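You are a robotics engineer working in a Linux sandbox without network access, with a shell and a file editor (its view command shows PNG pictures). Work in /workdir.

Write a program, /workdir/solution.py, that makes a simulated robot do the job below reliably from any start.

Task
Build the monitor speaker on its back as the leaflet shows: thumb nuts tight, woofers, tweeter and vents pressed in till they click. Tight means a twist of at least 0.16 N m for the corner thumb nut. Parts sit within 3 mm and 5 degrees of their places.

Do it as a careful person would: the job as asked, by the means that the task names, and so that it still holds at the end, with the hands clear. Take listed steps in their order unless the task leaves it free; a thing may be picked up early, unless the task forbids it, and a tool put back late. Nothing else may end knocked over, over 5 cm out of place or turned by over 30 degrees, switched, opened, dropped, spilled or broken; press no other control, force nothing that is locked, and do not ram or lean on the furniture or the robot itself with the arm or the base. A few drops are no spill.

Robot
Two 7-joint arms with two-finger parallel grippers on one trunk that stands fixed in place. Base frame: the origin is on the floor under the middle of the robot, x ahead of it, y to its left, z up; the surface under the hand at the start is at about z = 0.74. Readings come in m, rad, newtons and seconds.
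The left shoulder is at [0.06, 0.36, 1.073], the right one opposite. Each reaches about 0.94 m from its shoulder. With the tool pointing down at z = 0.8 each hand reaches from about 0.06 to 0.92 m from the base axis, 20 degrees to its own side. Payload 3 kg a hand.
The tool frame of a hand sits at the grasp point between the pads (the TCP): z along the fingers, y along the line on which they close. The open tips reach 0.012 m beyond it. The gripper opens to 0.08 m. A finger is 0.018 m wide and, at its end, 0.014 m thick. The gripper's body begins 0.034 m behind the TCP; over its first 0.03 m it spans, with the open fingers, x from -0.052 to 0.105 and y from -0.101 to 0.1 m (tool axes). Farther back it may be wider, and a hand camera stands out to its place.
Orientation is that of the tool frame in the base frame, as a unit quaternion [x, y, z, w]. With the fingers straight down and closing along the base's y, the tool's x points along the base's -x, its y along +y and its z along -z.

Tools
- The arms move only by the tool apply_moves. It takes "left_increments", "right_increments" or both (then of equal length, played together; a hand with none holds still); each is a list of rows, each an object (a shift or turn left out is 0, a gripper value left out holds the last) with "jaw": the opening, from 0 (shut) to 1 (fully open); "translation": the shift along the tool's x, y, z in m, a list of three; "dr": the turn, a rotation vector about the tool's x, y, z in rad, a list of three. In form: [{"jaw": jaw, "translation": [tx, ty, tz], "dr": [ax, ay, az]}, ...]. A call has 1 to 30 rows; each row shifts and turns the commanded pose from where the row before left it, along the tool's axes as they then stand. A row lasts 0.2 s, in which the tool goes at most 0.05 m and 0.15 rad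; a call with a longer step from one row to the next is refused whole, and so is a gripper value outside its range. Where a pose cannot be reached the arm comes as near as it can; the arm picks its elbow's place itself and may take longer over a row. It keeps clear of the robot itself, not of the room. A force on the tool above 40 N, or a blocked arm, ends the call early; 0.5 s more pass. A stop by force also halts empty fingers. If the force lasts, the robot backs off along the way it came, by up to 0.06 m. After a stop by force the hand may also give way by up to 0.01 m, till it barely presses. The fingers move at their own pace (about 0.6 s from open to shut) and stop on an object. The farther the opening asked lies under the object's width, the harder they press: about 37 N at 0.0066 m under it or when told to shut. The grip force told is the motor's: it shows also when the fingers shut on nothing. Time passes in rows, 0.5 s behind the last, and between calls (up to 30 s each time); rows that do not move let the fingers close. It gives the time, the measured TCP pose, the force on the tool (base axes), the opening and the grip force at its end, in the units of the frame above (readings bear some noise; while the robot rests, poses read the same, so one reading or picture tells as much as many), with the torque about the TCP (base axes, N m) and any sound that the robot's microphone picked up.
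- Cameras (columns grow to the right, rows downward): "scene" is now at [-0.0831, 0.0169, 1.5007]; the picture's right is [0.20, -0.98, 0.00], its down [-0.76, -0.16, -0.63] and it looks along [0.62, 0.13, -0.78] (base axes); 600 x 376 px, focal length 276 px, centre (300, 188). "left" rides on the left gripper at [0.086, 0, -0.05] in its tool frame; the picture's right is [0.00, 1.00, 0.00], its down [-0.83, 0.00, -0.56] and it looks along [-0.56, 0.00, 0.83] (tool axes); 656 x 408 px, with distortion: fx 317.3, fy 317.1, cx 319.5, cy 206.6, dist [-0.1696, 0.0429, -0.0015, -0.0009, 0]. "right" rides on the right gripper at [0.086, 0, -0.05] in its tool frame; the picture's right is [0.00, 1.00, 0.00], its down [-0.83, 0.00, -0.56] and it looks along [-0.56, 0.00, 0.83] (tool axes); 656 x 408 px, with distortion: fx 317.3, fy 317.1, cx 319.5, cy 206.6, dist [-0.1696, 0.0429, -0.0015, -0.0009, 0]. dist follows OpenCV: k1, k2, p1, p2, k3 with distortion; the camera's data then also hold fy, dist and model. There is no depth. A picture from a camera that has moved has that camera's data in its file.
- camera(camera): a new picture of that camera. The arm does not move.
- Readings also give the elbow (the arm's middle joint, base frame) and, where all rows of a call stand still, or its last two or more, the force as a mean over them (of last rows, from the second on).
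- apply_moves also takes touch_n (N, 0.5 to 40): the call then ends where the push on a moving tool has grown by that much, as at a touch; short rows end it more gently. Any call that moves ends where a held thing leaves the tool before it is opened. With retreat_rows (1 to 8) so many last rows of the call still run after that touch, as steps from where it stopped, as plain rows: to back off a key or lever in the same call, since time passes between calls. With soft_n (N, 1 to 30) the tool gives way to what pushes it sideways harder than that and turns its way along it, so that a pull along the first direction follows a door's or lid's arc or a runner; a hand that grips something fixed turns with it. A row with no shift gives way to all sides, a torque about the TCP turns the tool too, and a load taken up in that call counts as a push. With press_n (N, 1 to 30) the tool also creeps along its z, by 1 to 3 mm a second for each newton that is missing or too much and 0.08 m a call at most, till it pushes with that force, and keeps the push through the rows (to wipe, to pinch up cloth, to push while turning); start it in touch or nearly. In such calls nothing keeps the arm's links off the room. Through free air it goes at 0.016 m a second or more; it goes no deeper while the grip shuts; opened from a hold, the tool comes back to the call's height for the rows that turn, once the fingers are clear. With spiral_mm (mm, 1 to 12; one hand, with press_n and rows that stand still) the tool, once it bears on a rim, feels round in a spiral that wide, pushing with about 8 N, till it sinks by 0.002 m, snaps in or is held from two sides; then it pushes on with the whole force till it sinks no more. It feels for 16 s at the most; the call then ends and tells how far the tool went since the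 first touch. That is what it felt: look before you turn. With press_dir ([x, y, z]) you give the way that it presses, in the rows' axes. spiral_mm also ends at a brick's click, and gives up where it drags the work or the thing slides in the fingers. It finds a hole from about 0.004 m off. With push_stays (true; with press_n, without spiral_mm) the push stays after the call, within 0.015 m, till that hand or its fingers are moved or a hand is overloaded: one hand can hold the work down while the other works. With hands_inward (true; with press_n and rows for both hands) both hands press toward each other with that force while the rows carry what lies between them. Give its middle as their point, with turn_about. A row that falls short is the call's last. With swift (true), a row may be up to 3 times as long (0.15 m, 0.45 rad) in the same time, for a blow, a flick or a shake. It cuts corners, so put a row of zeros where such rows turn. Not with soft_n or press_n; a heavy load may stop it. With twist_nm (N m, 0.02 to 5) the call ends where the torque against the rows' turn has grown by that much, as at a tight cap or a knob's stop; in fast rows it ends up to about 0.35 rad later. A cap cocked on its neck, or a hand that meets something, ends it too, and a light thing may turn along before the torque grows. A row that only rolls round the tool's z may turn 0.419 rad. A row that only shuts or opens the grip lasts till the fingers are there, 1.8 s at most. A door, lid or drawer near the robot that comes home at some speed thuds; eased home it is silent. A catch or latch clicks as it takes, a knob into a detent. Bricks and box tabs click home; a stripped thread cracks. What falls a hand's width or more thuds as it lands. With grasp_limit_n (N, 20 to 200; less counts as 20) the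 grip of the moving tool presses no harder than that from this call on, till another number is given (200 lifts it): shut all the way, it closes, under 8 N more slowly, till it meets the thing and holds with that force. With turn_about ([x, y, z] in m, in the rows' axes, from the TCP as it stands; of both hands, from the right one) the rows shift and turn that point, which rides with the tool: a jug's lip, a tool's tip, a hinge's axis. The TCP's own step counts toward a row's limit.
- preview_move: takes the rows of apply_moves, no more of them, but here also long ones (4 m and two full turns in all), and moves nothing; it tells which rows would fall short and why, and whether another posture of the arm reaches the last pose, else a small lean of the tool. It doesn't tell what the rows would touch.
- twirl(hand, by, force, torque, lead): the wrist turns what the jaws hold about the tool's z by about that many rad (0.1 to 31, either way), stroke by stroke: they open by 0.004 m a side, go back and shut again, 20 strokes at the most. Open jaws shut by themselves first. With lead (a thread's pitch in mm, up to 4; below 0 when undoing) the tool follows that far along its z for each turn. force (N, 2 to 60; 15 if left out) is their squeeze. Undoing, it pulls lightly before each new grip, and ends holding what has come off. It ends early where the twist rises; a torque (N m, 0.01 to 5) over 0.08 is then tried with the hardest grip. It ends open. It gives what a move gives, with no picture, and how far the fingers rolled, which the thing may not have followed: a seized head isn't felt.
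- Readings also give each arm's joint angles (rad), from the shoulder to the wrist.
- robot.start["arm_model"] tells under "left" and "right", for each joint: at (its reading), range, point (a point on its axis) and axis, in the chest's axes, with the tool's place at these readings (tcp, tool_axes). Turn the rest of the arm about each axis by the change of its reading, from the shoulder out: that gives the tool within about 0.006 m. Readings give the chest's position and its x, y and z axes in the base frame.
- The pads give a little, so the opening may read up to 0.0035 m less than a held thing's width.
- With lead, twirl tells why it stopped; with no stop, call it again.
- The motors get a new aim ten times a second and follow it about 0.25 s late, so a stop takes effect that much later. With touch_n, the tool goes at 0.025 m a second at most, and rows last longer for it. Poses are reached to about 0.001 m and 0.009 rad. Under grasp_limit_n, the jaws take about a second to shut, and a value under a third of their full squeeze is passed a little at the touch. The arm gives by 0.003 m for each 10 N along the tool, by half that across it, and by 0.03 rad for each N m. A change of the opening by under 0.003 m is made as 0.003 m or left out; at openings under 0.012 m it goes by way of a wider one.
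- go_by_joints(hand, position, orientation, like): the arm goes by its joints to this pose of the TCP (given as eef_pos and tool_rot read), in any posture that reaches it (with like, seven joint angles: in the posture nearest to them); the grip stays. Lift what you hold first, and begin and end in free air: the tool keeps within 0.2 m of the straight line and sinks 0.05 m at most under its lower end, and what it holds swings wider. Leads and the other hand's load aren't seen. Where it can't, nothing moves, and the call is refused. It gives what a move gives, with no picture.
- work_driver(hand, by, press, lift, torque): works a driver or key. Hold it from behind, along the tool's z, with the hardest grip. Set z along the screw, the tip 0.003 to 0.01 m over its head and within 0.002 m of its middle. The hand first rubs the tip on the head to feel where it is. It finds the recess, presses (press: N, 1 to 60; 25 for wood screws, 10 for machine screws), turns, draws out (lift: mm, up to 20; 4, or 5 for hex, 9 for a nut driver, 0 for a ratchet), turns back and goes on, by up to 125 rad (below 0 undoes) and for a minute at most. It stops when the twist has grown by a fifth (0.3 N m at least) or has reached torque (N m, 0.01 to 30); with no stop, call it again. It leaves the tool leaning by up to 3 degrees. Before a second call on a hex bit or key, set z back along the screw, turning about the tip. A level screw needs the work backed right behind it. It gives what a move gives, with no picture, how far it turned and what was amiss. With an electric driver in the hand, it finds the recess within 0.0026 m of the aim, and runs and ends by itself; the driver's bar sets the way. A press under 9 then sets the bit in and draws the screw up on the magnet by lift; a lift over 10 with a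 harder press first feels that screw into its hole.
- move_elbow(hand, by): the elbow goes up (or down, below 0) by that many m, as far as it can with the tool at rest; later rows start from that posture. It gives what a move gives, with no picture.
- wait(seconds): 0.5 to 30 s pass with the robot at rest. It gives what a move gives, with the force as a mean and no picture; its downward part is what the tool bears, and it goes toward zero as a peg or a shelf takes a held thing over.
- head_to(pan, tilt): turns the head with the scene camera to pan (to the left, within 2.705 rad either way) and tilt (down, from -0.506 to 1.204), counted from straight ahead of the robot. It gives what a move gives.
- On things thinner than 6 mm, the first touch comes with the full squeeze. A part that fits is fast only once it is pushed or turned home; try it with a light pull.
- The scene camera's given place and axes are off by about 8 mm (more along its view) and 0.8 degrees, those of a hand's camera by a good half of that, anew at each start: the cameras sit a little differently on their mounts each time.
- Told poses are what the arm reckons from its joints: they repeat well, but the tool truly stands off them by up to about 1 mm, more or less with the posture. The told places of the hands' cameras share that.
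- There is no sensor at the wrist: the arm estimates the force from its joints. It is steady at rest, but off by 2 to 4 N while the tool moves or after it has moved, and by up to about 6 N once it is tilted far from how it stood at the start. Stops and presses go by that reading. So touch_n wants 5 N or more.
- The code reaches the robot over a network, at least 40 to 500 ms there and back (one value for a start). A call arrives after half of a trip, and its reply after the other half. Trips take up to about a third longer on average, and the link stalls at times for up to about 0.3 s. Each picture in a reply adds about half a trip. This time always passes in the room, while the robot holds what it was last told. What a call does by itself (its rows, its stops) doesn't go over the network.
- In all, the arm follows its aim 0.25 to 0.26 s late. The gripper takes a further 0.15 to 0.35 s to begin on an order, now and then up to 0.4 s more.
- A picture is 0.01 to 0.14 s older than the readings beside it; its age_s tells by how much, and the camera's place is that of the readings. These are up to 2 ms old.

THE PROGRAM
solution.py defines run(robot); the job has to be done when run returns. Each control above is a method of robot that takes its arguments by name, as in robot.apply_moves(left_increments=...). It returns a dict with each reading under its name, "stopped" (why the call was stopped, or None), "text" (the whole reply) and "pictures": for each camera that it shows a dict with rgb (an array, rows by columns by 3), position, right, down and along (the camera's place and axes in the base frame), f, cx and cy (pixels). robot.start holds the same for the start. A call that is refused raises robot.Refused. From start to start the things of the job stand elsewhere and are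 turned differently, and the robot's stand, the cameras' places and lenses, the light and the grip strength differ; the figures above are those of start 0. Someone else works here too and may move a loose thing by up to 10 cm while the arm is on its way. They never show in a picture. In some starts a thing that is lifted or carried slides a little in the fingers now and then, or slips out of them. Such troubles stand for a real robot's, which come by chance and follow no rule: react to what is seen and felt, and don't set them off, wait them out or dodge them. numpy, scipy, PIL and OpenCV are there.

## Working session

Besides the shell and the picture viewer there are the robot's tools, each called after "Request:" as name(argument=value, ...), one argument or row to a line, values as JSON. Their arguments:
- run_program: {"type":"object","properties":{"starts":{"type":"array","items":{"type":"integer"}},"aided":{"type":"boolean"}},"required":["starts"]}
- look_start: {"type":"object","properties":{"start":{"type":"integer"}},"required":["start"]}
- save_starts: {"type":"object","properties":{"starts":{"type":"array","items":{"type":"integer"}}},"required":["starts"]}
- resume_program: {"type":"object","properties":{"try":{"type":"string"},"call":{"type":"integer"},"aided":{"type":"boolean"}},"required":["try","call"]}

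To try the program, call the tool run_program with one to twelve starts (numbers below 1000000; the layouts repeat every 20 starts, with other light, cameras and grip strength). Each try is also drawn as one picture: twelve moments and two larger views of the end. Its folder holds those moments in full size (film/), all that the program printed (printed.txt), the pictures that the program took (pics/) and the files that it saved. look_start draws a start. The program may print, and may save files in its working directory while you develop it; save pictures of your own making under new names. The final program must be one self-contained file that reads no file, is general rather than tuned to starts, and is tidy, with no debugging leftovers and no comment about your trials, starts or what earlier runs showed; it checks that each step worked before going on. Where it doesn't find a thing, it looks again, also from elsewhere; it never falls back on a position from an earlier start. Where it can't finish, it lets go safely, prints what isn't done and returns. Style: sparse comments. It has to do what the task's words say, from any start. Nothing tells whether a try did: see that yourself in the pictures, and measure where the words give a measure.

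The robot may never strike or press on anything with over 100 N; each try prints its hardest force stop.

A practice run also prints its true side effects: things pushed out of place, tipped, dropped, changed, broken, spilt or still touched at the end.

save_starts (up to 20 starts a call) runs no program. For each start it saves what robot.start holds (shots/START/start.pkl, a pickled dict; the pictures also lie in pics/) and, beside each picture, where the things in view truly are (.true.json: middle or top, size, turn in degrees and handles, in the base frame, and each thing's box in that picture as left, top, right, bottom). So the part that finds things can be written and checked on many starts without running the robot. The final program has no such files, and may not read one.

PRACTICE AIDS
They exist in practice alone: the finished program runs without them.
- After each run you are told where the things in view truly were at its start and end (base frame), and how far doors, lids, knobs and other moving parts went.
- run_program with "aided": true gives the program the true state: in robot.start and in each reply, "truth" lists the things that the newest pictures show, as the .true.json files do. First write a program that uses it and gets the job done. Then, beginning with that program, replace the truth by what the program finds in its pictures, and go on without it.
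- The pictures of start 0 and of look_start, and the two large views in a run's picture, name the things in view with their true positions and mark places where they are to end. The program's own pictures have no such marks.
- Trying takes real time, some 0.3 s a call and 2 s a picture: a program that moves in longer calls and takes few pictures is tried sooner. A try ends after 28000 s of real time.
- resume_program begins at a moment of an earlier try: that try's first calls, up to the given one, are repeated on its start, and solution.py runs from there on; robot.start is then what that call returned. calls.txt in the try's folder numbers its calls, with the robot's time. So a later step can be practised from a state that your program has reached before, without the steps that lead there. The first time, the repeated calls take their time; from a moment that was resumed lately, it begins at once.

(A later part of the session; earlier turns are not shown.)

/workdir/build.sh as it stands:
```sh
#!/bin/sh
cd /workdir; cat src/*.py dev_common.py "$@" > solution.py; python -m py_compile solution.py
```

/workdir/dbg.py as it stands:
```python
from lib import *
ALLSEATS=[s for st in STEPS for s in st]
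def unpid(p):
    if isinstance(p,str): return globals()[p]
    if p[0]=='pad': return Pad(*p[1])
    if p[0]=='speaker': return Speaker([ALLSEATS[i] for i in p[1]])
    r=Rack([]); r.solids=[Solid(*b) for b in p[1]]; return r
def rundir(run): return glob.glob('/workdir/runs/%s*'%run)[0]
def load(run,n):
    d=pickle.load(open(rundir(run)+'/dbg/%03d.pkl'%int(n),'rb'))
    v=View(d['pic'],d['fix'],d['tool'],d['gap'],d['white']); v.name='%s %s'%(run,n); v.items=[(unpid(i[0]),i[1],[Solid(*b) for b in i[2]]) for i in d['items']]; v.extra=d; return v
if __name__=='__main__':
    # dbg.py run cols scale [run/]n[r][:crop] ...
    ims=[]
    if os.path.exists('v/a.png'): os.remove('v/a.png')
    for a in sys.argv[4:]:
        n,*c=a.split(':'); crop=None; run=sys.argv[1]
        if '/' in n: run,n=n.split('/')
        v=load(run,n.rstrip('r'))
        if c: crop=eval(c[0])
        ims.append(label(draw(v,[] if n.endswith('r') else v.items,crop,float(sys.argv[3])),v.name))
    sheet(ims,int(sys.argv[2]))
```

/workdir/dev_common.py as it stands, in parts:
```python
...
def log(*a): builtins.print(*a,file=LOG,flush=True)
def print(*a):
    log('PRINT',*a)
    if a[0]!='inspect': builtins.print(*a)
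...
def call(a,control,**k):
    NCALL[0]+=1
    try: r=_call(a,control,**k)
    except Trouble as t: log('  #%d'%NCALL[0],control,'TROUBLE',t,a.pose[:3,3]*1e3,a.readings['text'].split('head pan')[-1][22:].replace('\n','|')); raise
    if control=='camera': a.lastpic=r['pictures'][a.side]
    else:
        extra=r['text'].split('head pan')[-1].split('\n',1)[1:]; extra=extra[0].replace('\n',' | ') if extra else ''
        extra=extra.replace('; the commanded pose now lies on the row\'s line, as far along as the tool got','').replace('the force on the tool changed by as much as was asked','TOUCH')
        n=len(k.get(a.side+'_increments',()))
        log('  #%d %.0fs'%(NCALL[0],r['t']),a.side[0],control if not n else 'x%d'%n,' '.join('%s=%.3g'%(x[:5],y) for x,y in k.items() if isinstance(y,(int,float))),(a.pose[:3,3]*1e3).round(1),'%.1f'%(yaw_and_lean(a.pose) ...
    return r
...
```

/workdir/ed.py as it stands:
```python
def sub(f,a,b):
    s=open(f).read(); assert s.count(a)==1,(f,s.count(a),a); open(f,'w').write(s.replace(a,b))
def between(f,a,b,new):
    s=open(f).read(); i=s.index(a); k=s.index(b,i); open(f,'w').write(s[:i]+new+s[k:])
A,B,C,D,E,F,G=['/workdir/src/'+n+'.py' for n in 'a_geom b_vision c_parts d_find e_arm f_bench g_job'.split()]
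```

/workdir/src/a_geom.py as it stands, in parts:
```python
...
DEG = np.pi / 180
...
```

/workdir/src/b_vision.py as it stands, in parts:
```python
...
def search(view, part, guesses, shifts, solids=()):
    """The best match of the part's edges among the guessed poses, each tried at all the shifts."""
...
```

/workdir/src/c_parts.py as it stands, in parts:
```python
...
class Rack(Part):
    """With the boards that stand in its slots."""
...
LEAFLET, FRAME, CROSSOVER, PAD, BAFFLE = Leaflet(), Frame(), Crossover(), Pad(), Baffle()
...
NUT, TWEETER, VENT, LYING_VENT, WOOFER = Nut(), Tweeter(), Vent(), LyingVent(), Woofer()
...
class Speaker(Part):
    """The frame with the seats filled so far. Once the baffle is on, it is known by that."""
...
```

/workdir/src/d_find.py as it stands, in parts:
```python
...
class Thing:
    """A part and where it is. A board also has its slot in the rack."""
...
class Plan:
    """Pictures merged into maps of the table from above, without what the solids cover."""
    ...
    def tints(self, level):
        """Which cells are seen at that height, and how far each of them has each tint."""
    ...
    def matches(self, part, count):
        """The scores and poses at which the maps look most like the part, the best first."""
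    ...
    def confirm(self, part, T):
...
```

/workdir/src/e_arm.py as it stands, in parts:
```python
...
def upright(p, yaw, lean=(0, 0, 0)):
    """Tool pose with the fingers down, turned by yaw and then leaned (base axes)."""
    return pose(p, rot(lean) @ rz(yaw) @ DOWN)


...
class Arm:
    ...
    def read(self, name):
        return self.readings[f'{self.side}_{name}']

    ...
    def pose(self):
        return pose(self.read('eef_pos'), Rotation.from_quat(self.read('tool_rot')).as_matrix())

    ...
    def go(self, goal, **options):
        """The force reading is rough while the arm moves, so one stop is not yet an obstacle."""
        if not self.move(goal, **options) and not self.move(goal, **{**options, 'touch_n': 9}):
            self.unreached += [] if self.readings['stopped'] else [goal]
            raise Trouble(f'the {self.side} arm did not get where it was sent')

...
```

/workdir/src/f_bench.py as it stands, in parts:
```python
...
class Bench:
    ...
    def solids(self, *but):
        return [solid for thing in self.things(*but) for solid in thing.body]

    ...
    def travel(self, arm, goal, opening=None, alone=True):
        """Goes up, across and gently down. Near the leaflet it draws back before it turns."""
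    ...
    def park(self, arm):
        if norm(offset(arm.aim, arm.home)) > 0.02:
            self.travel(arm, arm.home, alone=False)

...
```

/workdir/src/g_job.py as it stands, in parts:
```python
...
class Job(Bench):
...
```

```bash
cd /workdir && cat > t_s3.py <<'E'
import glob,re,sys
for f in sorted(glob.glob('runs/*/log.txt')):
    if f[5:8]<sys.argv[1]: continue
    L=open(f).read().split('\n'); n=0; t0=0; stop=False
    for i,l in enumerate(L):
        if 'x1 grasp=200' in l and 'g3' not in l[-12:] or 'x1 grasp=200' in l and ' 0N' not in l: n+=1; t0=i; stop='stopped' in l
        if 'TROUBLE' in l and 'slipped' in l and not(stop and i==t0+1):
            print(f[5:17],'lift',n,'calls since grip',sum('#' in x for x in L[t0:i]),l.split('TROUBLE')[1][:130], '| from', re.search(r'\[.*?\]',L[t0]).group())
E
python t_s3.py 010; grep -l "look_for" runs/02[04]*/log.txt | wc -l; grep -H -A4 "look_for" runs/02[04]*/log.txt | grep "look_for\|find" | cut -c6-120
```

```text
018_start50/ lift 4 calls since grip 2  the damping pad slipped out of the fingers [481.9 379.2 930.4]  | from [481.5 379.6 764.5]
020_start101 lift 4 calls since grip 1  the damping pad slipped out of the fingers [622.7  53.4 799.9] |stopped in row 2 (left hand): the held thing left the tool; the c | from [622.8  53.7 786. ]
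020_start104 lift 1 calls since grip 2  the crossover board slipped out of the fingers [ 438.1 -144.   916. ] |stopped in row 4 (left hand): the held thing left the tool | from [ 438.6 -144.5  762.5]
020_start105 lift 2 calls since grip 2  the damping pad slipped out of the fingers [462.8 384.9 929.7]  | from [463.2 385.3 768.7]
020_start109 lift 16 calls since grip 5  the short side board slipped out of the fingers [598.  171.2 894.1] |stopped in row 1 (left hand): the held thing left the tool;  | from [675.4 393.9 812.8]
024_start110 lift 4 calls since grip 1  the long side board slipped out of the fingers [614.6 436.5 842.5]  | from [614.8 436.1 813.1]
024_start116 lift 10 calls since grip 4  the thumb nut slipped out of the fingers [606.8 -61.1 963.4] |stopped in row 8 (right hand): the held thing left the tool; the co | from [658.9 -50.7 853.3]
8
020_start101/log.txt:-- look_for right damping pad
020_start101/log.txt- find damping pad 1 [([0.663, -0.165], 168)]
020_start104/log.txt:-- look_for left crossover board
020_start104/log.txt- find crossover board 1 [([0.433, -0.147], -6)]
020_start105/log.txt:-- look_for left damping pad
020_start105/log.txt- find damping pad 1 [([0.493, 0.486], 53)]
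020_start105/log.txt:-- look_for right woofer
020_start105/log.txt- find woofer 1 [([0.874, -0.087], 4)]
024_start112/log.txt:-- look_for left thumb nut
024_start112/log.txt- find thumb nut 1 []
024_start112/log.txt:-- look_for right thumb nut
024_start112/log.txt- find thumb nut 1 []
024_start112/log.txt:-- look_for right thumb nut
024_start112/log.txt- find thumb nut 1 []
024_start113/log.txt:-- look_for right damping pad
024_start113/log.txt- find damping pad 1 [([0.423, -0.049], 48)]
024_start114/log.txt:-- look_for right thumb nut
024_start114/log.txt- find thumb nut 1 [([0.631, -0.17], 2)]
024_start116/log.txt:-- look_for right speaker frame
024_start118/log.txt:-- look_for left damping pad
024_start118/log.txt- find damping pad 1 [([0.458, 0.488], 158)]
024_start118/log.txt:-- look_for right bass vent
024_start118/log.txt- find bass vent 1 [([0.471, -0.035], 60)]
```

```bash
cd /workdir && python dbg.py 024_start118 2 1 3r 7r 2r 6r
```

```text
(no output)
```

View /workdir/v/a.png

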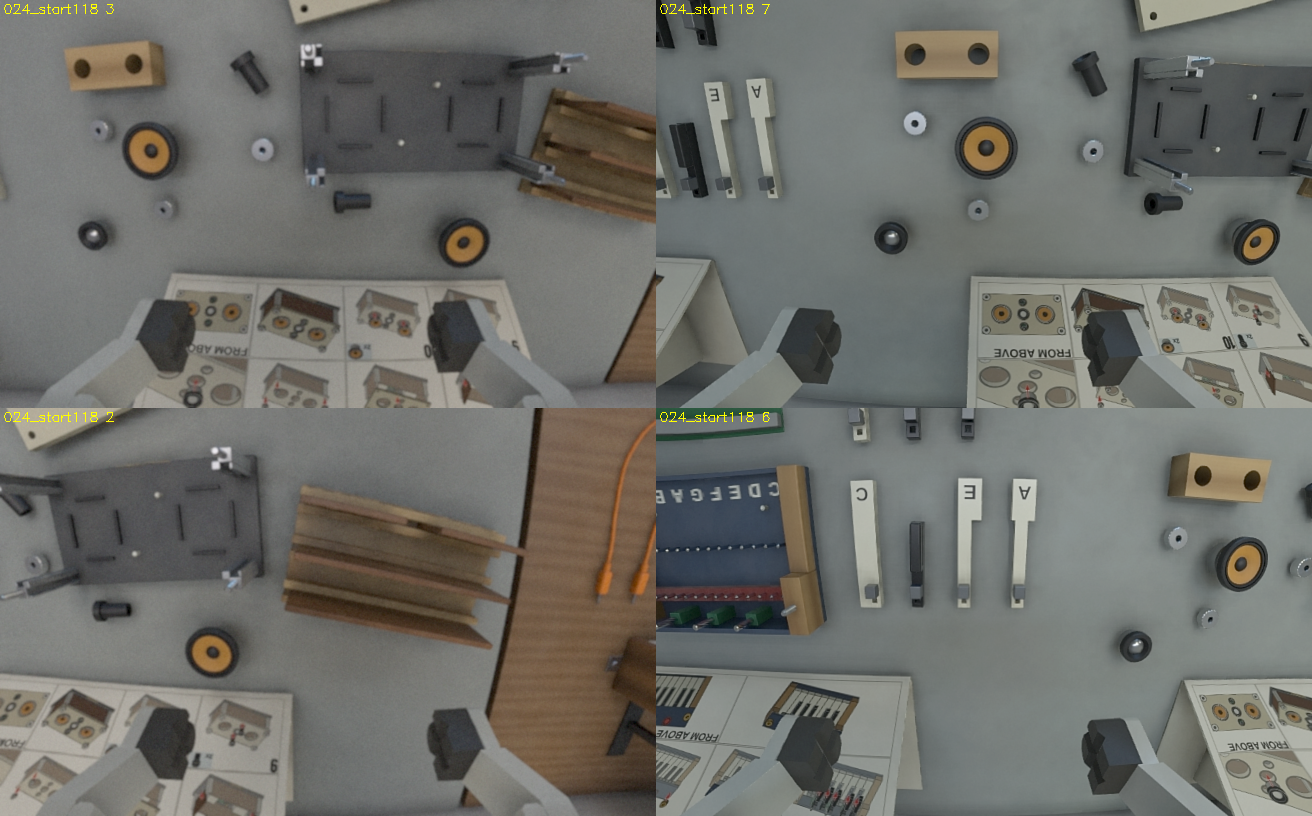

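```bash
cd /workdir && ls runs/024_start118/pics | head -5; cat lib.py | head -40; cat > t_m1.py <<'E'
from dbg import *
class FakeRobot:
    start=pickle.load(open('shots/0/start.pkl','rb'))
def restore(run,call=None):
    fs=sorted(glob.glob(rundir(run)+'/state/*.pkl'),key=lambda f:int(f.split('/')[-1][:-4]))
    d=pickle.load(open(fs[0] if call is None else rundir(run)+'/state/%d.pkl'%call,'rb')); j=Job(FakeRobot)
    for a,x in zip(j.arms,d['arms']): a.lens_fix,a.white,a.aim=x
    j.filled=[ALLSEATS[i] for i in d['filled']]; j.speaker=Thing(Speaker(j.filled),d['speaker'])
    j.leaflet=None if d['leaflet'] is None else Thing(LEAFLET,d['leaflet']); j.loose=[Thing(globals()[p],T,s) for p,T,s in d['loose']]; j.clutter,j.room=d['clutter'],d['room']
    j.rack=Thing(Rack([(t.part,t.slot) for t in j.loose if t.slot is not None]),d['rack']); j.name=run
    return j
def views_of(j,run,ns):
    V=[]
    for n in ns:
        v=load(run,n); a=j.arms[v.extra['side']=='right']; v.T=v.told@a.lens_fix; v.white=a.white; V.append((a,v))
    return V
if __name__=='__main__':
    run='024_start118'; j=restore(run); V=views_of(j,run,range(1,9))
    P=Plan([v for a,v in V],j.solids(*[t for t in j.loose if t.part in(LYING_VENT,NUT)]))
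    for s,T in P.matches(LYING_VENT,6):
        f=P.confirm(LYING_VENT,T); print(round(s,2),T[:2,3],f.share,f.count)
    seen,t=P.tints(12); im=np.dstack([t['black'],t['black'],seen*1.0])[100:300,280:480]
    cv2.imwrite('v/a.png',cv2.resize((im*255).astype(np.uint8),None,fx=3,fy=3,interpolation=0))
E
python t_m1.py
```

```text
000_left.json
000_left.png
000_right.json
000_right.png
000_scene.json
import glob,pickle,os,sys
for f in sorted(glob.glob('/workdir/src/*.py')): exec(compile(open(f).read(),f,'exec'))
np.set_printoptions(precision=2,suppress=True,linewidth=170)
DATA=sorted(glob.glob('/workdir/runs/00[67]_*/data.pkl'))
def draw(view,items,crop=None,sc=3,gamma=0.7):
    """items: list of (part,T[,solids])"""
    im=(255*(view.rgb/255)**gamma).astype(np.uint8)
    U=[placed_edges(view,it[0],it[1],it[2] if len(it)>2 else ())[1] for it in items]
    allu=np.vstack(U) if U else np.zeros((0,2))
    if crop is None: x0,y0,x1,y1=0,0,*view.size
    elif np.isscalar(crop):
        c=((allu.min(0)+allu.max(0))/2).astype(int) if len(allu) else view.size//2
        x0,y0=np.clip(c-crop//2,0,view.size-crop); x1,y1=x0+crop,y0+crop
    else: x0,y0,x1,y1=crop
    im=cv2.resize(im[y0:y1,x0:x1],None,fx=sc,fy=sc,interpolation=cv2.INTER_CUBIC)
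    for k,u in enumerate(U):
        for p in u: cv2.circle(im,tuple(np.round(((p-[x0,y0]+.5)*sc-.5)*16).astype(int)),14,[(255,0,0),(0,255,0),(255,0,255),(0,255,255)][k%4],-1,cv2.LINE_AA,4)
    return im
def sheet(ims,cols,name='v/a.png'):
    H=max(i.shape[0] for i in ims);W=max(i.shape[1] for i in ims)
    ims=[cv2.copyMakeBorder(i,0,H-i.shape[0],0,W-i.shape[1],0) for i in ims]
    while len(ims)%cols: ims.append(0*ims[0])
    cv2.imwrite('/workdir/'+name,np.vstack([np.hstack(ims[i:i+cols]) for i in range(0,len(ims),cols)])[:,:,::-1])
def label(im,t):
    cv2.putText(im,t,(3,13),0,0.45,(255,255,0),1); return im
def truth(d,name): return [t for t in d['truth'] if t['name']==name]
def dataset(f):
    d=pickle.load(open(f,'rb')); fx=pickle.load(open(f.replace('data.pkl','fix.pkl'),'rb'))
    d['name']=f.split('/')[-2][9:]
    for v in d['views']: v['view']=View(v['pic'],fx[v['side']],v['tool'],v['gap'],fx.get(v['side']+'_white'))
    return d
def old(n,side):
    d=pickle.load(open('/workdir/runs/'+n+'.pkl','rb')); st=d['st']
    tool=pose(st[side+'_eef_pos'],Rotation.from_quat(st[side+'_tool_rot']).as_matrix())
    return View(d['pic'],pickle.load(open('/workdir/fix0.pkl','rb'))[side],tool,st[side+'_finger_gap'])
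0.96 [0.54 0.04] 1.0 71
0.79 [ 0.57 -0.41] 0.3974358974358974 31
0.69 [ 0.4  -0.36] 0.4714285714285714 33
0.69 [ 0.59 -0.41] 0.34782608695652173 24
0.68 [ 0.4  -0.41] 0.5277777777777778 38
0.64 [0.66 0.11] 0.6164383561643836 45
```

View /workdir/v/a.png

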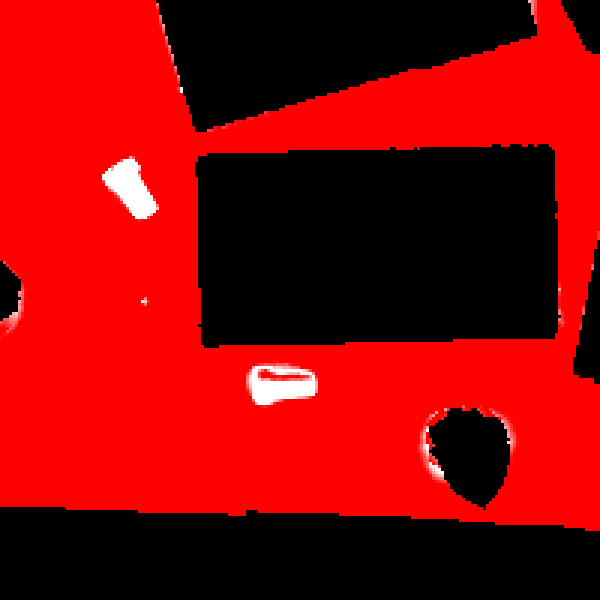

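```bash
cd /workdir && n=$(grep -n "TROUBLE" runs/020_start109/log.txt | head -1 | cut -d: -f1); sed -n "$((n-16)),$((n+8))p" runs/020_start109/log.txt | cut -c1-170; grep -h " held" runs/02[04]*/log.txt | python3 -c "
import sys,re
for l in sys.stdin:
    v=[float(x) for x in re.findall(r'-?\d+\.\d*',l)]
    if (v[0]**2+v[2]**2)**.5>4.5 or abs(v[4])>7: print(l.strip()[:100])
" | head -50
```

```text
 loc 90 board rack [-0.35 -0.22  0.  ] [ 0.    0.   -0.09] 0.90 n584
  #446 769s l x3 touch=12 [675.8 393.4 832. ] -104.7 [-1.  2. -0.] g24.4 0N 
  #447 769s l x1  [675.8 394.5 833.2] -104.7 [-1.  1. -0.] g24.4 0N 
  #448 771s l x5 touch=8 [675.5 393.8 812.8] -104.7 [-0.  2.  0.] g24.4 0N 
  #449 772s l x1 grasp=200 [675.4 393.9 812.8] -104.7 [-0.  1.  0.] g4.7 30N 
  #450 773s l x3  [675.5 393.5 843.1] -104.8 [-1.  1. -2.] g4.7 30N 
-- approach left 
  #451 774s l x2  [675.3 393.9 929.9] -104.7 [-0.  1. -2.] g4.7 30N 
  #452 778s l x14  [598.  172.1 929.7] 3.1 [ 0.  0. -1.] g4.7 30N 
 loc 91 speaker frame [ 0.5  -1.35 -2.03] [0.   0.   0.21] 0.58 n230
 loc 91 speaker frame [ 0.17 -0.33 -1.34] [0.   0.   0.04] 0.56 n221
  #454 783s r x15  [613.7 -29.9 968.8] 93.5 [ 1. -2.  1.] g79.8 0N 
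-- watch left 
 loc 92 speaker frame [ 4.84  1.07 -0.39] [ 0.    0.   -0.17] 0.50 n258
 held 92 short side board [-3.   0.1  3.4] [-0.1  2.2 -0. ] 0.45 n52
   -> [112.66 113.19] [105.9   0.6 126.9] [ -0.1  -0.4 -90.7]
  #456 apply_moves TROUBLE the short side board slipped out of the fingers [598.  171.2 894.1] |stopped in row 1 (left hand): the held thing left the tool; the commanded 
PRINT short side board: the short side board slipped out of the fingers
PRINT stopped: the short side board slipped out of the fingers
  #457 786s l x1  [598.2 171.4 929.9] 3.6 [ 0.  1. -2.] g0.0 21N 
  #458 789s l x10  [ 350.   499.2 1050.6] -0.1 [-0.  0. -0.] g0.0 21N 
  #459 792s r x15  [ 350.  -499.2 1053.9] -0.1 [3. 0. 2.] g79.8 0N 
PRINT not done: a short side board is not fitted; a front baffle is not fitted; a thumb nut is not fitted; a thumb nut is not fitted; a thumb nut is not fitted; a thumb n
real 1266
#71 155s l x3  [417.5 449.2 783.1] -41.5 [-2.  0. -2.] g35.0 4N stopped in row 2 (left hand): the he
held 22 damping pad [-8.8 -0.3  7.6] [-0.1 23.7  0.1] 0.48 n31
held 23 damping pad [ 0.3 -0.3 13.2] [-0.   1.5 -0.2] 1.00 n43
#95 201s l x1  [453.5 348.3 764. ] -44.0 [0. 0. 2.] g50.5 1N stopped in row 1 (left hand): the held 
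#97 203s l x1 grasp=200 [453.2 348.1 767.9] -44.0 [-0.  1. -1.] g34.3 14N stopped in row 1 (left han
held 49 short side board [ 4.6  0.4 -3.5] [0.1 0.1 0. ] 0.74 n96
#70 133s l x1 grasp=200 [407.5 465.7 767.8] 8.1 [-1.  1. -1.] g34.0 14N stopped in row 1 (left hand)
#95 169s l x3  [623.8  54.7 788.6] -92.4 [-1.  0. -1.] g34.0 13N stopped in row 1 (left hand): the h
held 26 damping pad [1.6 0.7 5.7] [-0.2 -4.6  0.2] 0.74 n31
#122 apply_moves TROUBLE the damping pad slipped out of the fingers [622.7  53.4 799.9] |stopped in 
#131 223s l x1 grasp=200 [621.9  62.3 777.9] 75.0 [-1. -0. -0.] g41.8 4N stops so far: 1, the hardes
#163 286s r x3  [ 661.8 -164.4  785. ] 78.7 [-0.  1.  0.] g35.2 6N stops so far: 1, the hardest at 4
#353 605s l x3 press=8 spira=2.4 [666.6   9.9 854.5] -92.4 [-1.  0.  1.] g21.1 32N stops so far: 1, 
#401 763s l x3 press=8 spira=2.4 [677.4 222.3 853.7] -92.6 [-5.  0. -0.] g21.1 32N stops so far: 1, 
held 91 bass vent [12.  -1.8 -3.8] [  0.9 -14.8  -3.6] 0.61 n25
#54 apply_moves TROUBLE the crossover board slipped out of the fingers [ 438.1 -144.   916. ] |stopp
#85 194s l x1  [701.8 253.8 766.7] -165.7 [-1. -1. -1.] g50.2 1N stopped in row 1 (left hand): the h
#87 196s l x1 grasp=200 [701.8 253.7 768.5] -166.2 [-1. -1. -1.] g38.9 6N stopped in row 1 (left han
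#111 242s l x1  [684.8  28.1 783.3] -7.5 [-1. -0. -1.] g50.2 1N stopped in row 1 (left hand): the he
#113 244s l x1 grasp=200 [684.8  28.4 785.1] -7.4 [-0. -0. -1.] g39.6 0N stopped in row 1 (left hand
#121 260s l x1  [685.   29.7 781.6] -7.4 [-0. -1.  1.] g49.2 2N stopped in row 1 (left hand): the he
#87 189s l x1  [463.3 385.3 764.7] -128.6 [-3.  1.  2.] g42.1 2N stopped in row 1 (left hand): the h
#89 192s l x1 grasp=200 [463.2 385.3 768.7] -128.6 [-2.  0. -0.] g28.9 20N stopped in row 1 (left ha
#100 210s l x1  [462.4 388.1 764.1] -127.5 [-2.  1.  3.] g41.3 3N stopped in row 1 (left hand): the 
#102 212s l x1 grasp=200 [462.5 388.  767.9] -127.5 [-2.  0.  1.] g32.9 6N stopped in row 1 (left ha
held 31 damping pad [10.   0.2 -4.9] [0.  4.8 0.7] 0.54 n25
#120 249s l x1  [654.5 111.6 784.1] -87.3 [-4. -0.  1.] g48.3 2N stopped in row 1 (left hand): the h
#142 290s l x1  [ 551.3 -196.7  767.7] -150.2 [-3. -0.  0.] g42.1 2N stopped in row 1 (left hand): t
#144 292s l x1 grasp=200 [ 551.2 -196.2  768. ] -150.2 [-3. -1. -0.] g33.5 6N stopped in row 1 (left
#167 334s l x1 grasp=200 [655.1 111.2 788.4] -87.2 [-2. -1. -1.] g38.1 7N stopped in row 1 (left han
#184 368s l x1  [ 550.5 -194.1  764.3] -150.7 [-3.  0.  3.] g39.4 3N stopped in row 1 (left hand): t
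#210 415s l x1  [654.9 110.8 784.6] -88.8 [-3.  0.  2.] g47.8 2N stopped in row 1 (left hand): the h
#212 419s l x1 grasp=200 [655.3 111.1 789.4] -88.7 [-3.  0. -0.] g38.6 8N stopped in row 1 (left han
#233 458s l x1  [ 551.1 -195.2  763.8] -150.3 [-4.  0.  0.] g41.8 2N stopped in row 1 (left hand): t
#235 461s l x1 grasp=200 [ 551.1 -195.1  767.8] -150.3 [-2.  0. -2.] g27.8 16N stopped in row 1 (lef
#284 556s l x1  [492.9 490.6 764.9] 53.6 [-4.  0.  0.] g48.3 3N stopped in row 1 (left hand): the he
#287 561s l x1 grasp=200 [493.1 491.  768.4] 53.5 [-3. -2.  0.] g38.6 6N stops so far: 1, the hardes
held 54 damping pad [ 3.2  0.1 -0.9] [-0.1  8.7  0.5] 0.71 n30
#309 604s l x1  [649.3 244.2 780.4] 92.4 [-3. -0.  1.] g50.2 1N stops so far: 1, the hardest at 40 N
#311 606s l x1 grasp=200 [649.7 244.  784.7] 92.4 [-3. -0. -1.] g38.3 8N stops so far: 1, the hardes
#334 642s l x1  [651.4 247.9 781.3] 92.5 [-3. -0.  2.] g49.1 2N stops so far: 1, the hardest at 40 N
#336 645s l x1 grasp=200 [651.1 248.  784.9] 92.5 [-1. -1. -0.] g33.5 16N stops so far: 1, the harde
held 62 damping pad [ 2.5 -0.4 -0.5] [-0.1  7.1  0.2] 0.59 n24
#358 690s l x1  [650.7 246.4 781.1] 92.2 [-3. -1.  1.] g48.6 2N stops so far: 1, the hardest at 40 N
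held 67 damping pad [-3.4 -0.6  5.2] [  0.1 -11.6   0. ] 0.85 n34
held 75 long side board [ 2.2 -0.4  0.9] [ 0.1 -9.5 -0.1] 0.72 n171
held 113 front baffle [-4.8 -0.9 -0.4] [-0.  -0.3 -0.1] 0.94 n193
#721 1491s r x3 press=8 spira=2.4 [592.8  67.4 854. ] 88.9 [-0. -2.  2.] g21.1 40N stops so far: 1, 
held 134 bass vent [-5.2  1.5 -0.5] [-0.3 -9.3  1.1] 0.40 n21
held 135 bass vent [-0.3 -1.2 -5.5] [ 1.  -6.7 -0.1] 0.92 n44Exception ignored on flushing sys.stdout:
BrokenPipeError: [Errno 32] Broken pipe
```

```bash
cd /workdir && sed -n '1030,1136p' runs/024_start110/log.txt | cut -c1-150 | grep -v "x1  \[\|loc\|held" | grep " l \|====\|hand_over"; python - <<'E'
import pickle
s=pickle.load(open('/workdir/shots/0/start.pkl','rb'))
for j in s['arm_model']['left']['joints'] if 'joints' in s['arm_model']['left'] else [s['arm_model']['left']]: print(j)
print([k for k in s])
E
```

```text
====== 761 bass vent [  0. -36.]
  #762 1625s l x2  [618.6 202.1 930.1] -57.8 [ 1.  1. -1.] g22.1 0N 
  #763 1628s l x12  [ 301.6  599.5 1051.2] -0.3 [1. 0. 0.] g22.1 0N 
-- hand_over right
  #773 1655s l x17  [ 450.1   69.5 1033.7] -90.2 [0. 1. 2.] g42.0 0N 
  #774 1657s l x1 touch=10 [450.   40.5 998.3] -90.2 [0. 1. 2.] g42.0 0N 
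  #776 1659s l x1 touch=8 [451.1  25.9 979. ] -90.4 [ 1. -0.  2.] g42.0 0N 
  #777 1661s l x1 grasp=200 [451.2  25.9 979.1] -90.4 [ 1. -0.  2.] g23.8 30N 
  #781 1670s l x10  [637.1 174.  930.8] -58.4 [-1.  0.  1.] g23.8 30N 
  #783 1673s l x2 touch=12 [636.3 175.  883.7] -58.3 [ 2. -0. -1.] g23.8 29N 
  #785 1674s l x1 touch=12 [636.5 174.7 876.3] -58.3 [-0.  1.  0.] g23.8 30N 
  #789 1679s l x24 touch=7 [635.4 174.3 872.9] -58.3 [-0.  0.  2.] g23.8 30N stopped in row 8 (left hand): TOUCH
  #790 1683s l x18 press=6 [636.2 174.2 872.7] -58.2 [0. 3. 6.] g23.8 30N 
  #791 1688s l x18 press=6 [636.2 174.6 872.4] -58.2 [0. 0. 5.] g23.5 30N 
  #793 1690s l x2  [635.3 174.5 926.7] -58.2 [-1.  0.  0.] g23.5 30N 
  #796 1693s l x2 touch=12 [635.2 174.1 880. ] -58.3 [-1.  2. -2.] g23.5 31N 
  #798 1695s l x1 touch=12 [635.4 173.7 872.8] -58.3 [-1.  1.  0.] g23.5 30N 
  #801 1699s l x24 touch=7 [636.8 173.6 872.6] -58.2 [-0.  1.  3.] g23.5 30N stopped in row 9 (left hand): TOUCH
  #802 1703s l x18 press=6 [638.1 174.1 872.4] -58.2 [ 1. -1.  7.] g23.5 30N 
  #803 1707s l x18 press=6 [636.9 174.  863.1] -58.2 [-0. -1.  0.] g23.5 30N 
  #804 1709s l x4 touch=7 [636.7 174.9 849.6] -58.2 [-4. -2.  2.] g23.5 30N stopped in row 4 (left hand): TOUCH
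  #805 1710s l x1 touch=7 [636.5 174.6 847.7] -58.2 [-1. -0.  0.] g23.5 30N stopped in row 1 (left hand): TOUCH
  #807 1712s l x3  [637.2 173.6 878.3] -58.2 [ 0. -0.  1.] g33.6 0N 
  #809 1713s l x1 touch=12 [638.  172.8 864.9] -58.3 [-1.  1. -0.] g9.4 0N 
  #810 1714s l x1 touch=12 [637.9 173.  861.8] -58.3 [-1. -1.  0.] g9.4 0N 
  #814 1718s l x2 touch=7 [637.3 173.  854.7] -57.9 [-1. -0.  1.] g9.4 0N stopped in row 2 (left hand): TOUCH
  #815 1720s l x8 press=14 [637.4 172.9 854.4] -57.8 [-6.  2. 14.] g9.4 0N 
  #816 1722s l x8 press=26 [637.3 173.1 853.5] -57.9 [-12.   3.  27.] g9.1 0N heard: snap
  #817 1724s l x3  [637.1 173.2 870.8] -57.9 [-0.  1. -1.] g9.4 0N 
  #818 1725s l x1 touch=9 [637.  173.9 883.4] -57.7 [-0.  1. -1.] g9.4 0N 
====== 818 bass vent [ 0. 36.]
  #819 1726s l x2  [637.5 173.6 930.3] -57.7 [-1. -1. -1.] g9.4 0N 
  #820 1730s l x13  [ 300.9  600.7 1049.2] -0.1 [0. 1. 0.] g9.4 0N 
-- hand_over right
  #831 1755s l x17  [ 449.    70.4 1033.1] -90.0 [2. 1. 2.] g42.2 0N 
  #832 1758s l x2 touch=10 [450.   41.8 998.4] -90.0 [0. 0. 2.] g42.2 0N 
  #834 1760s l x1 touch=8 [450.1  25.7 979.9] -90.0 [2. 0. 2.] g42.2 0N 
  #835 1762s l x1 grasp=200 [449.8  25.5 979.7] -90.2 [4. 1. 2.] g23.8 30N 
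  #839 1771s l x10  [599.  234.7 930.3] -58.3 [ 0. -1. -0.] g23.8 30N 
  #841 1774s l x2 touch=12 [599.4 233.5 884.1] -58.4 [-1. -0.  0.] g23.8 30N 
  #843 1775s l x1 touch=12 [599.1 234.2 876.6] -58.4 [ 0. -1.  0.] g23.8 30N 
{'at': [-0.03735, -0.01012, 0.00017, 2.24798, -0.00017, 0.90338, -0.037], 'range': [[-2.86234, 2.86234], [-1.72788, 1.72788], [-2.86234, 2.86234], [0.10472, 3.03687], [-2.86234, 2.86234], [-0.57596, 3.12414], [-3.64774, 2.07694]], 'point': [[0.06, 0.36, 0.0], [0.06, 0.36, 0.0], [0.0568, 0.3599, 0.316], [0.1392, 0.3629, 0.3168], [0.4917, 0.3761, 0.1441], [0.4917, 0.3761, 0.1441], [0.5797, 0.3793, 0.0371]], 'axis': [[0.0, 0.0, -1.0], [-0.0374, 0.9993, 0.0], [0.0101, 0.0004, -0.9999], [-0.0372, 0.9993, 0.0], [-0.7851, -0.0292, 0.6186], [-0.037, 0.9993, 0.0002], [-0.0005, -0.0002, 1.0]], 'slides': [False, False, False, False, False, False, False], 'tcp': [0.5798, 0.3794, -0.0629], 'tool_axes': [[-1.0, 0.0, -0.0005], [-0.0001, 1.0, 0.0002], [0.0005, 0.0002, -1.0]]}
['stopped', 'text', 't', 'left_eef_pos', 'left_tool_rot', 'left_force', 'left_moment', 'left_finger_gap', 'left_finger_force', 'left_joint angles', 'left_elbow', 'right_eef_pos', 'right_tool_rot', 'right_force', 'right_moment', 'right_finger_gap', 'right_finger_force', 'right_joint angles', 'right_elbow', 'chest position', 'chest axes', 'head pan, tilt', 'pictures', 'arm_model']
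```

```bash
cd /workdir && python - <<'E'
from ed import *
sub('/workdir/dev_common.py',"""'g%.1f %.0fN'%(a.gap*1e3,a.read('finger_force')),extra)""","""'g%.1f %.0fN'%(a.gap*1e3,a.read('finger_force')),'m%.2f'%a.read('moment')[2],'J%.1f,%.1f'%(a.read('joint angles')[2],a.read('joint angles')[4]),extra)""")
sub('/workdir/dev_common.py',"""        n=len(k.get(""","""        import re; extra=re.sub(r'stops so far.*? N( \\| )?','',extra).replace('; the commanded pose is now the measured one','').replace(' (left hand)','').replace(' (right hand)','')
        n=len(k.get(""")
E
cat > dev_x7.py <<'E'
def run(robot):
    j=Job(robot); L,R=j.arms
    def J(t,a=L): builtins.print(t,np.array(a.read('joint angles')),np.array(a.read('elbow')))
    j.park(L); j.park(R); J('home'); J('homeR',R)
    for k in range(2):
        j.travel(L,upright([.45,.07,1.033],-90*DEG,[-48*DEG,0,0])); J('taker')
        L.go(upright([.45,.026,.98],-90*DEG,[-48*DEG,0,0])); J('taker2')
        j.travel(L,upright([.637,.174,.93],-58*DEG)); J('seat')
        if k==0: j.park(L); J('home')
    try: j.travel(L,upright([.7,0,.93],-82*DEG)); J('woofer')
    except Trouble as t: J(str(t))
    for k in range(2):
        j.park(L); J('home')
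        j.travel(L,upright([.7,0,.93],-82*DEG)); J('woofer')
    j.park(L)
    q=Rotation.from_matrix(L.home[:3,:3]).as_quat()
    r=L.call('go_by_joints',hand='left',position=L.home[:3,3].tolist(),orientation=q.tolist(),like=[-.78,-.5,0,2.6,0,1,-.78]); J('gbj'); builtins.print(r['t'],r['text'][-200:],L.pose[:3,3])
E
./build.sh dev_x7.py
```

```text
(no output)
```

Request:
run_program(
  starts=[110],
)

```text
start 110: the program ran to its end; ended at 57 s after 16 calls; force stops 0; side effects: none; picture: runs/025_start110/film.png
truly, at the start (base frame, m): speaker frame middle [0.624, 0.191, 0.792], turned -153.0 degrees; crossover board middle [0.417, -0.09, 0.75], turned 86.0 degrees; damping pad middle [0.424, 0.488, 0.755], turned 56.0 degrees; damping pad middle [0.368, 0.372, 0.755], turned -149.0 degrees; long side board middle [0.614, 0.435, 0.783], turned -79.0 degrees; long side board middle [0.659, 0.444, 0.783], turned -79.0 degrees; short side board middle [0.559, 0.483, 0.783], turned -79.0 degrees; short side board middle [0.582, 0.369, 0.783], turned -79.0 degrees; front baffle middle [0.411, 0.178, 0.758], turned -86.0 degrees; corner thumb nut middle [0.624, -0.218, 0.747], turned -47.0 degrees; corner thumb nut middle [0.333, -0.051, 0.747], turned 164.0 degrees; corner thumb nut middle [0.484, -0.235, 0.747], turned -89.0 degrees; corner thumb nut middle [0.389, -0.255, 0.747], turned 134.0 degrees; tweeter middle [0.364, 0.011, 0.752], turned -70.0 degrees; bass vent middle [0.602, -0.001, 0.751], turned -97.0 degrees; bass vent middle [0.375, -0.173, 0.751], turned 6.0 degrees
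truly, at the end (base frame, m): speaker frame middle [0.624, 0.191, 0.792], turned -153.0 degrees; crossover board middle [0.417, -0.09, 0.75], turned 86.0 degrees; damping pad middle [0.424, 0.488, 0.755], turned 56.0 degrees; damping pad middle [0.368, 0.372, 0.755], turned -149.0 degrees; long side board middle [0.614, 0.435, 0.783], turned -79.0 degrees; long side board middle [0.659, 0.444, 0.783], turned -79.0 degrees; short side board middle [0.559, 0.483, 0.783], turned -79.0 degrees; short side board middle [0.582, 0.369, 0.783], turned -79.0 degrees; front baffle middle [0.411, 0.178, 0.758], turned -86.0 degrees; corner thumb nut middle [0.624, -0.218, 0.747], turned -47.0 degrees; corner thumb nut middle [0.333, -0.051, 0.747], turned 164.0 degrees; corner thumb nut middle [0.484, -0.235, 0.747], turned -89.0 degrees; corner thumb nut middle [0.389, -0.255, 0.747], turned 134.0 degrees; tweeter middle [0.364, 0.011, 0.752], turned -70.0 degrees; bass vent middle [0.602, -0.001, 0.751], turned -97.0 degrees; bass vent middle [0.375, -0.173, 0.751], turned 6.0 degrees
home [-0.34 -0.7  -0.42  2.72 -0.3   1.09 -0.53] [-0.09  0.34  1.36]
homeR [-0.21 -0.74 -0.54  2.72 -0.4   1.13 -0.45] [-0.11 -0.37  1.35]
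taker [ 1.19 -0.29 -0.68  2.56  1.04  0.63 -1.89] [0.1  0.41 1.39]
taker2 [ 1.3  -0.06 -0.7   2.49  1.36  0.64 -2.11] [0.12 0.33 1.39]
seat [ 1.15  0.53 -0.91  1.97  0.54  0.9  -1.05] [0.2  0.2  1.32]
home [ 1.72  0.77 -2.55  2.71  0.44  1.14 -1.16] [0.08 0.18 1.35]
taker [ 2.4   0.53 -2.04  2.52  1.49  1.22 -2.08] [0.01 0.22 1.36]
taker2 [ 2.24  0.36 -1.72  2.48  1.58  1.   -2.15] [0.06 0.23 1.37]
seat [ 1.42  0.93 -1.32  1.92  1.    1.18 -1.3 ] [0.18 0.11 1.25]
woofer [ 1.2   1.08 -1.11  1.31  0.96  1.31 -1.34] [0.24 0.11 1.19]
home [ 1.48  0.91 -2.35  2.69  0.63  1.25 -1.33] [0.14 0.15 1.31]
woofer [ 1.19  1.07 -1.09  1.3   0.94  1.31 -1.33] [0.24 0.11 1.19]
home [ 1.5   0.89 -2.37  2.68  0.62  1.25 -1.32] [0.13 0.16 1.32]
woofer [ 1.18  1.07 -1.08  1.29  0.93  1.31 -1.33] [0.24 0.11 1.19]
gbj [-0.77 -0.64 -0.01  2.73 -0.01  1.06 -0.78] [-0.03  0.27  1.38]
56.8 , -0.396, 1.127, -0.45]
right_elbow: [-0.1069, -0.368, 1.3543]
chest position: [-0.0001, -0.0002, 1.0732]
chest axes: [[1.0, 0.0, 0.0], [0.0, 1.0, 0.0], [0.0, 0.0, 1.0]]
head pan, tilt: [0.138, 0.871] [0.3  0.6  1.05]
```

```bash
cd /workdir && cat > dev_x7.py <<'E'
def run(robot):
    j=Job(robot); L,R=j.arms
    def J(t,a=L): builtins.print(t,np.array(a.read('joint angles')),np.array(a.read('elbow')),a.pose[:3,3]*1e3,'%.0f'%a.readings['t'])
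    def E(a=L):
        try: r=a.call('move_elbow',hand=a.side,by=0.3); J(' elbow',a); builtins.print('   ',r['text'].split('head pan')[-1][22:],r['stopped'])
        except Trouble as t: builtins.print(t)
    j.park(L); j.park(R); J('home'); E(); 
    j.travel(L,upright([.45,.07,1.033],-90*DEG,[-48*DEG,0,0])); J('taker')
    L.go(upright([.45,.026,.98],-90*DEG,[-48*DEG,0,0])); J('taker2')
    j.travel(L,upright([.637,.174,.93],-58*DEG)); J('seat'); E(); E()
    for p,y in (([.35,.22,.93],-150),([.6,.3,.93],20),([.4,.45,.93],100),([.55,-.1,.93],-170),([.36,.3,.93],0),([.7,.3,.93],-90)):
        j.travel(L,upright(p,y*DEG)); J('p'); E()
    j.park(L); J('home')
E
./build.sh dev_x7.py
```

```text
(no output)
```

Request:
run_program(
  starts=[110],
)

```text
start 110: the program ran to its end; ended at 52 s after 22 calls; force stops 0; side effects: none; picture: runs/026_start110/film.png
truly, at the start (base frame, m): speaker frame middle [0.624, 0.191, 0.792], turned -153.0 degrees; crossover board middle [0.417, -0.09, 0.75], turned 86.0 degrees; damping pad middle [0.424, 0.488, 0.755], turned 56.0 degrees; damping pad middle [0.368, 0.372, 0.755], turned -149.0 degrees; long side board middle [0.614, 0.435, 0.783], turned -79.0 degrees; long side board middle [0.659, 0.444, 0.783], turned -79.0 degrees; short side board middle [0.559, 0.483, 0.783], turned -79.0 degrees; short side board middle [0.582, 0.369, 0.783], turned -79.0 degrees; front baffle middle [0.411, 0.178, 0.758], turned -86.0 degrees; corner thumb nut middle [0.624, -0.218, 0.747], turned -47.0 degrees; corner thumb nut middle [0.333, -0.051, 0.747], turned 164.0 degrees; corner thumb nut middle [0.484, -0.235, 0.747], turned -89.0 degrees; corner thumb nut middle [0.389, -0.255, 0.747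], turned 134.0 degrees; tweeter middle [0.364, 0.011, 0.752], turned -70.0 degrees; bass vent middle [0.602, -0.001, 0.751], turned -97.0 degrees; bass vent middle [0.375, -0.173, 0.751], turned 6.0 degrees
truly, at the end (base frame, m): speaker frame middle [0.624, 0.191, 0.792], turned -153.0 degrees; crossover board middle [0.417, -0.09, 0.75], turned 86.0 degrees; damping pad middle [0.424, 0.488, 0.755], turned 56.0 degrees; damping pad middle [0.368, 0.372, 0.755], turned -149.0 degrees; long side board middle [0.614, 0.435, 0.783], turned -79.0 degrees; long side board middle [0.659, 0.444, 0.783], turned -79.0 degrees; short side board middle [0.559, 0.483, 0.783], turned -79.0 degrees; short side board middle [0.582, 0.369, 0.783], turned -79.0 degrees; front baffle middle [0.411, 0.178, 0.758], turned -86.0 degrees; corner thumb nut middle [0.624, -0.218, 0.747], turned -47.0 degrees; corner thumb nut middle [0.333, -0.051, 0.747], turned 164.0 degrees; corner thumb nut middle [0.484, -0.235, 0.747], turned -89.0 degrees; corner thumb nut middle [0.389, -0.255, 0.747], turned 134.0 degrees; tweeter middle [0.364, 0.011, 0.752], turned -70.0 degrees; bass vent middle [0.602, -0.001, 0.751], turned -97.0 degrees; bass vent middle [0.375, -0.173, 0.751], turned 6.0 degrees
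home [-0.34 -0.7  -0.42  2.72 -0.3   1.09 -0.53] [-0.09  0.34  1.36] [ 299.9  599.7 1050.1] 6
 elbow [-0.43 -0.68 -0.34  2.72 -0.24  1.08 -0.58] [-0.08  0.33  1.37] [ 299.9  599.6 1050.1] 7
     None
taker [ 0.92 -0.25 -0.42  2.55  1.11  0.7  -1.93] [0.08 0.38 1.4 ] [ 449.6   69.2 1033.7] 11
taker2 [ 0.98 -0.05 -0.39  2.48  1.37  0.67 -2.11] [0.12 0.33 1.39] [450.   25.8 980.3] 12
seat [ 0.93  0.42 -0.65  1.98  0.34  0.85 -0.93] [0.21 0.24 1.33] [636.8 173.8 930.3] 15
 elbow [ 0.74  0.38 -0.46  1.99  0.23  0.82 -0.86] [0.22 0.26 1.34] [637.5 174.4 930.3] 16
     None
 elbow [ 0.74  0.38 -0.46  1.99  0.23  0.82 -0.86] [0.22 0.26 1.34] [637.4 174.2 930.2] 17
     None
p [ 0.76 -0.47 -0.37  2.94 -0.27  0.67 -1.98] [0.03 0.43 1.39] [350.3 219.9 929.9] 20
 elbow [ 0.76 -0.47 -0.37  2.93 -0.27  0.67 -1.98] [0.03 0.43 1.39] [350.6 220.  930. ] 21
     None
p [ 0.45  0.2  -0.34  2.23  0.1   0.74  0.39] [0.2  0.33 1.37] [600.9 300.1 930.6] 26
 elbow [ 0.45  0.2  -0.34  2.23  0.09  0.73  0.39] [0.2  0.33 1.37] [600.8 299.9 930.7] 27
     None
p [ 0.15 -0.38 -0.47  2.85 -0.28  0.65  1.68] [0.02 0.4  1.39] [399.8 449.7 930.3] 29
 elbow [ 0.15 -0.38 -0.47  2.85 -0.28  0.65  1.68] [0.02 0.4  1.39] [400.3 449.5 930.2] 30
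     None
p [ 0.85  0.53 -0.12  1.7   0.07  0.93 -2.26] [0.22 0.19 1.3 ] [551.  -99.1 930.4] 38
 elbow [ 0.85  0.53 -0.12  1.7   0.07  0.92 -2.26] [0.22 0.19 1.3 ] [550.7 -99.5 930.6] 39
     None
p [ 0.45 -0.53 -0.32  2.99 -0.26  0.68  0.38] [-0.01  0.42  1.39] [359.9 299.7 930. ] 44
 elbow [ 0.45 -0.54 -0.32  2.99 -0.26  0.68  0.38] [-0.01  0.42  1.39] [359.6 299.5 930.3] 45
     None
p [ 0.47  0.48 -0.42  1.83  0.24  0.89 -1.63] [0.26 0.29 1.32] [700.  300.7 931. ] 48
 elbow [ 0.47  0.47 -0.42  1.83  0.24  0.88 -1.62] [0.26 0.29 1.32] [700.  300.7 930.6] 49
     None
home [-0.13 -0.79 -0.62  2.71 -0.46  1.16 -0.39] [-0.12  0.39  1.34] [ 299.5  598.6 1050. ] 52
```

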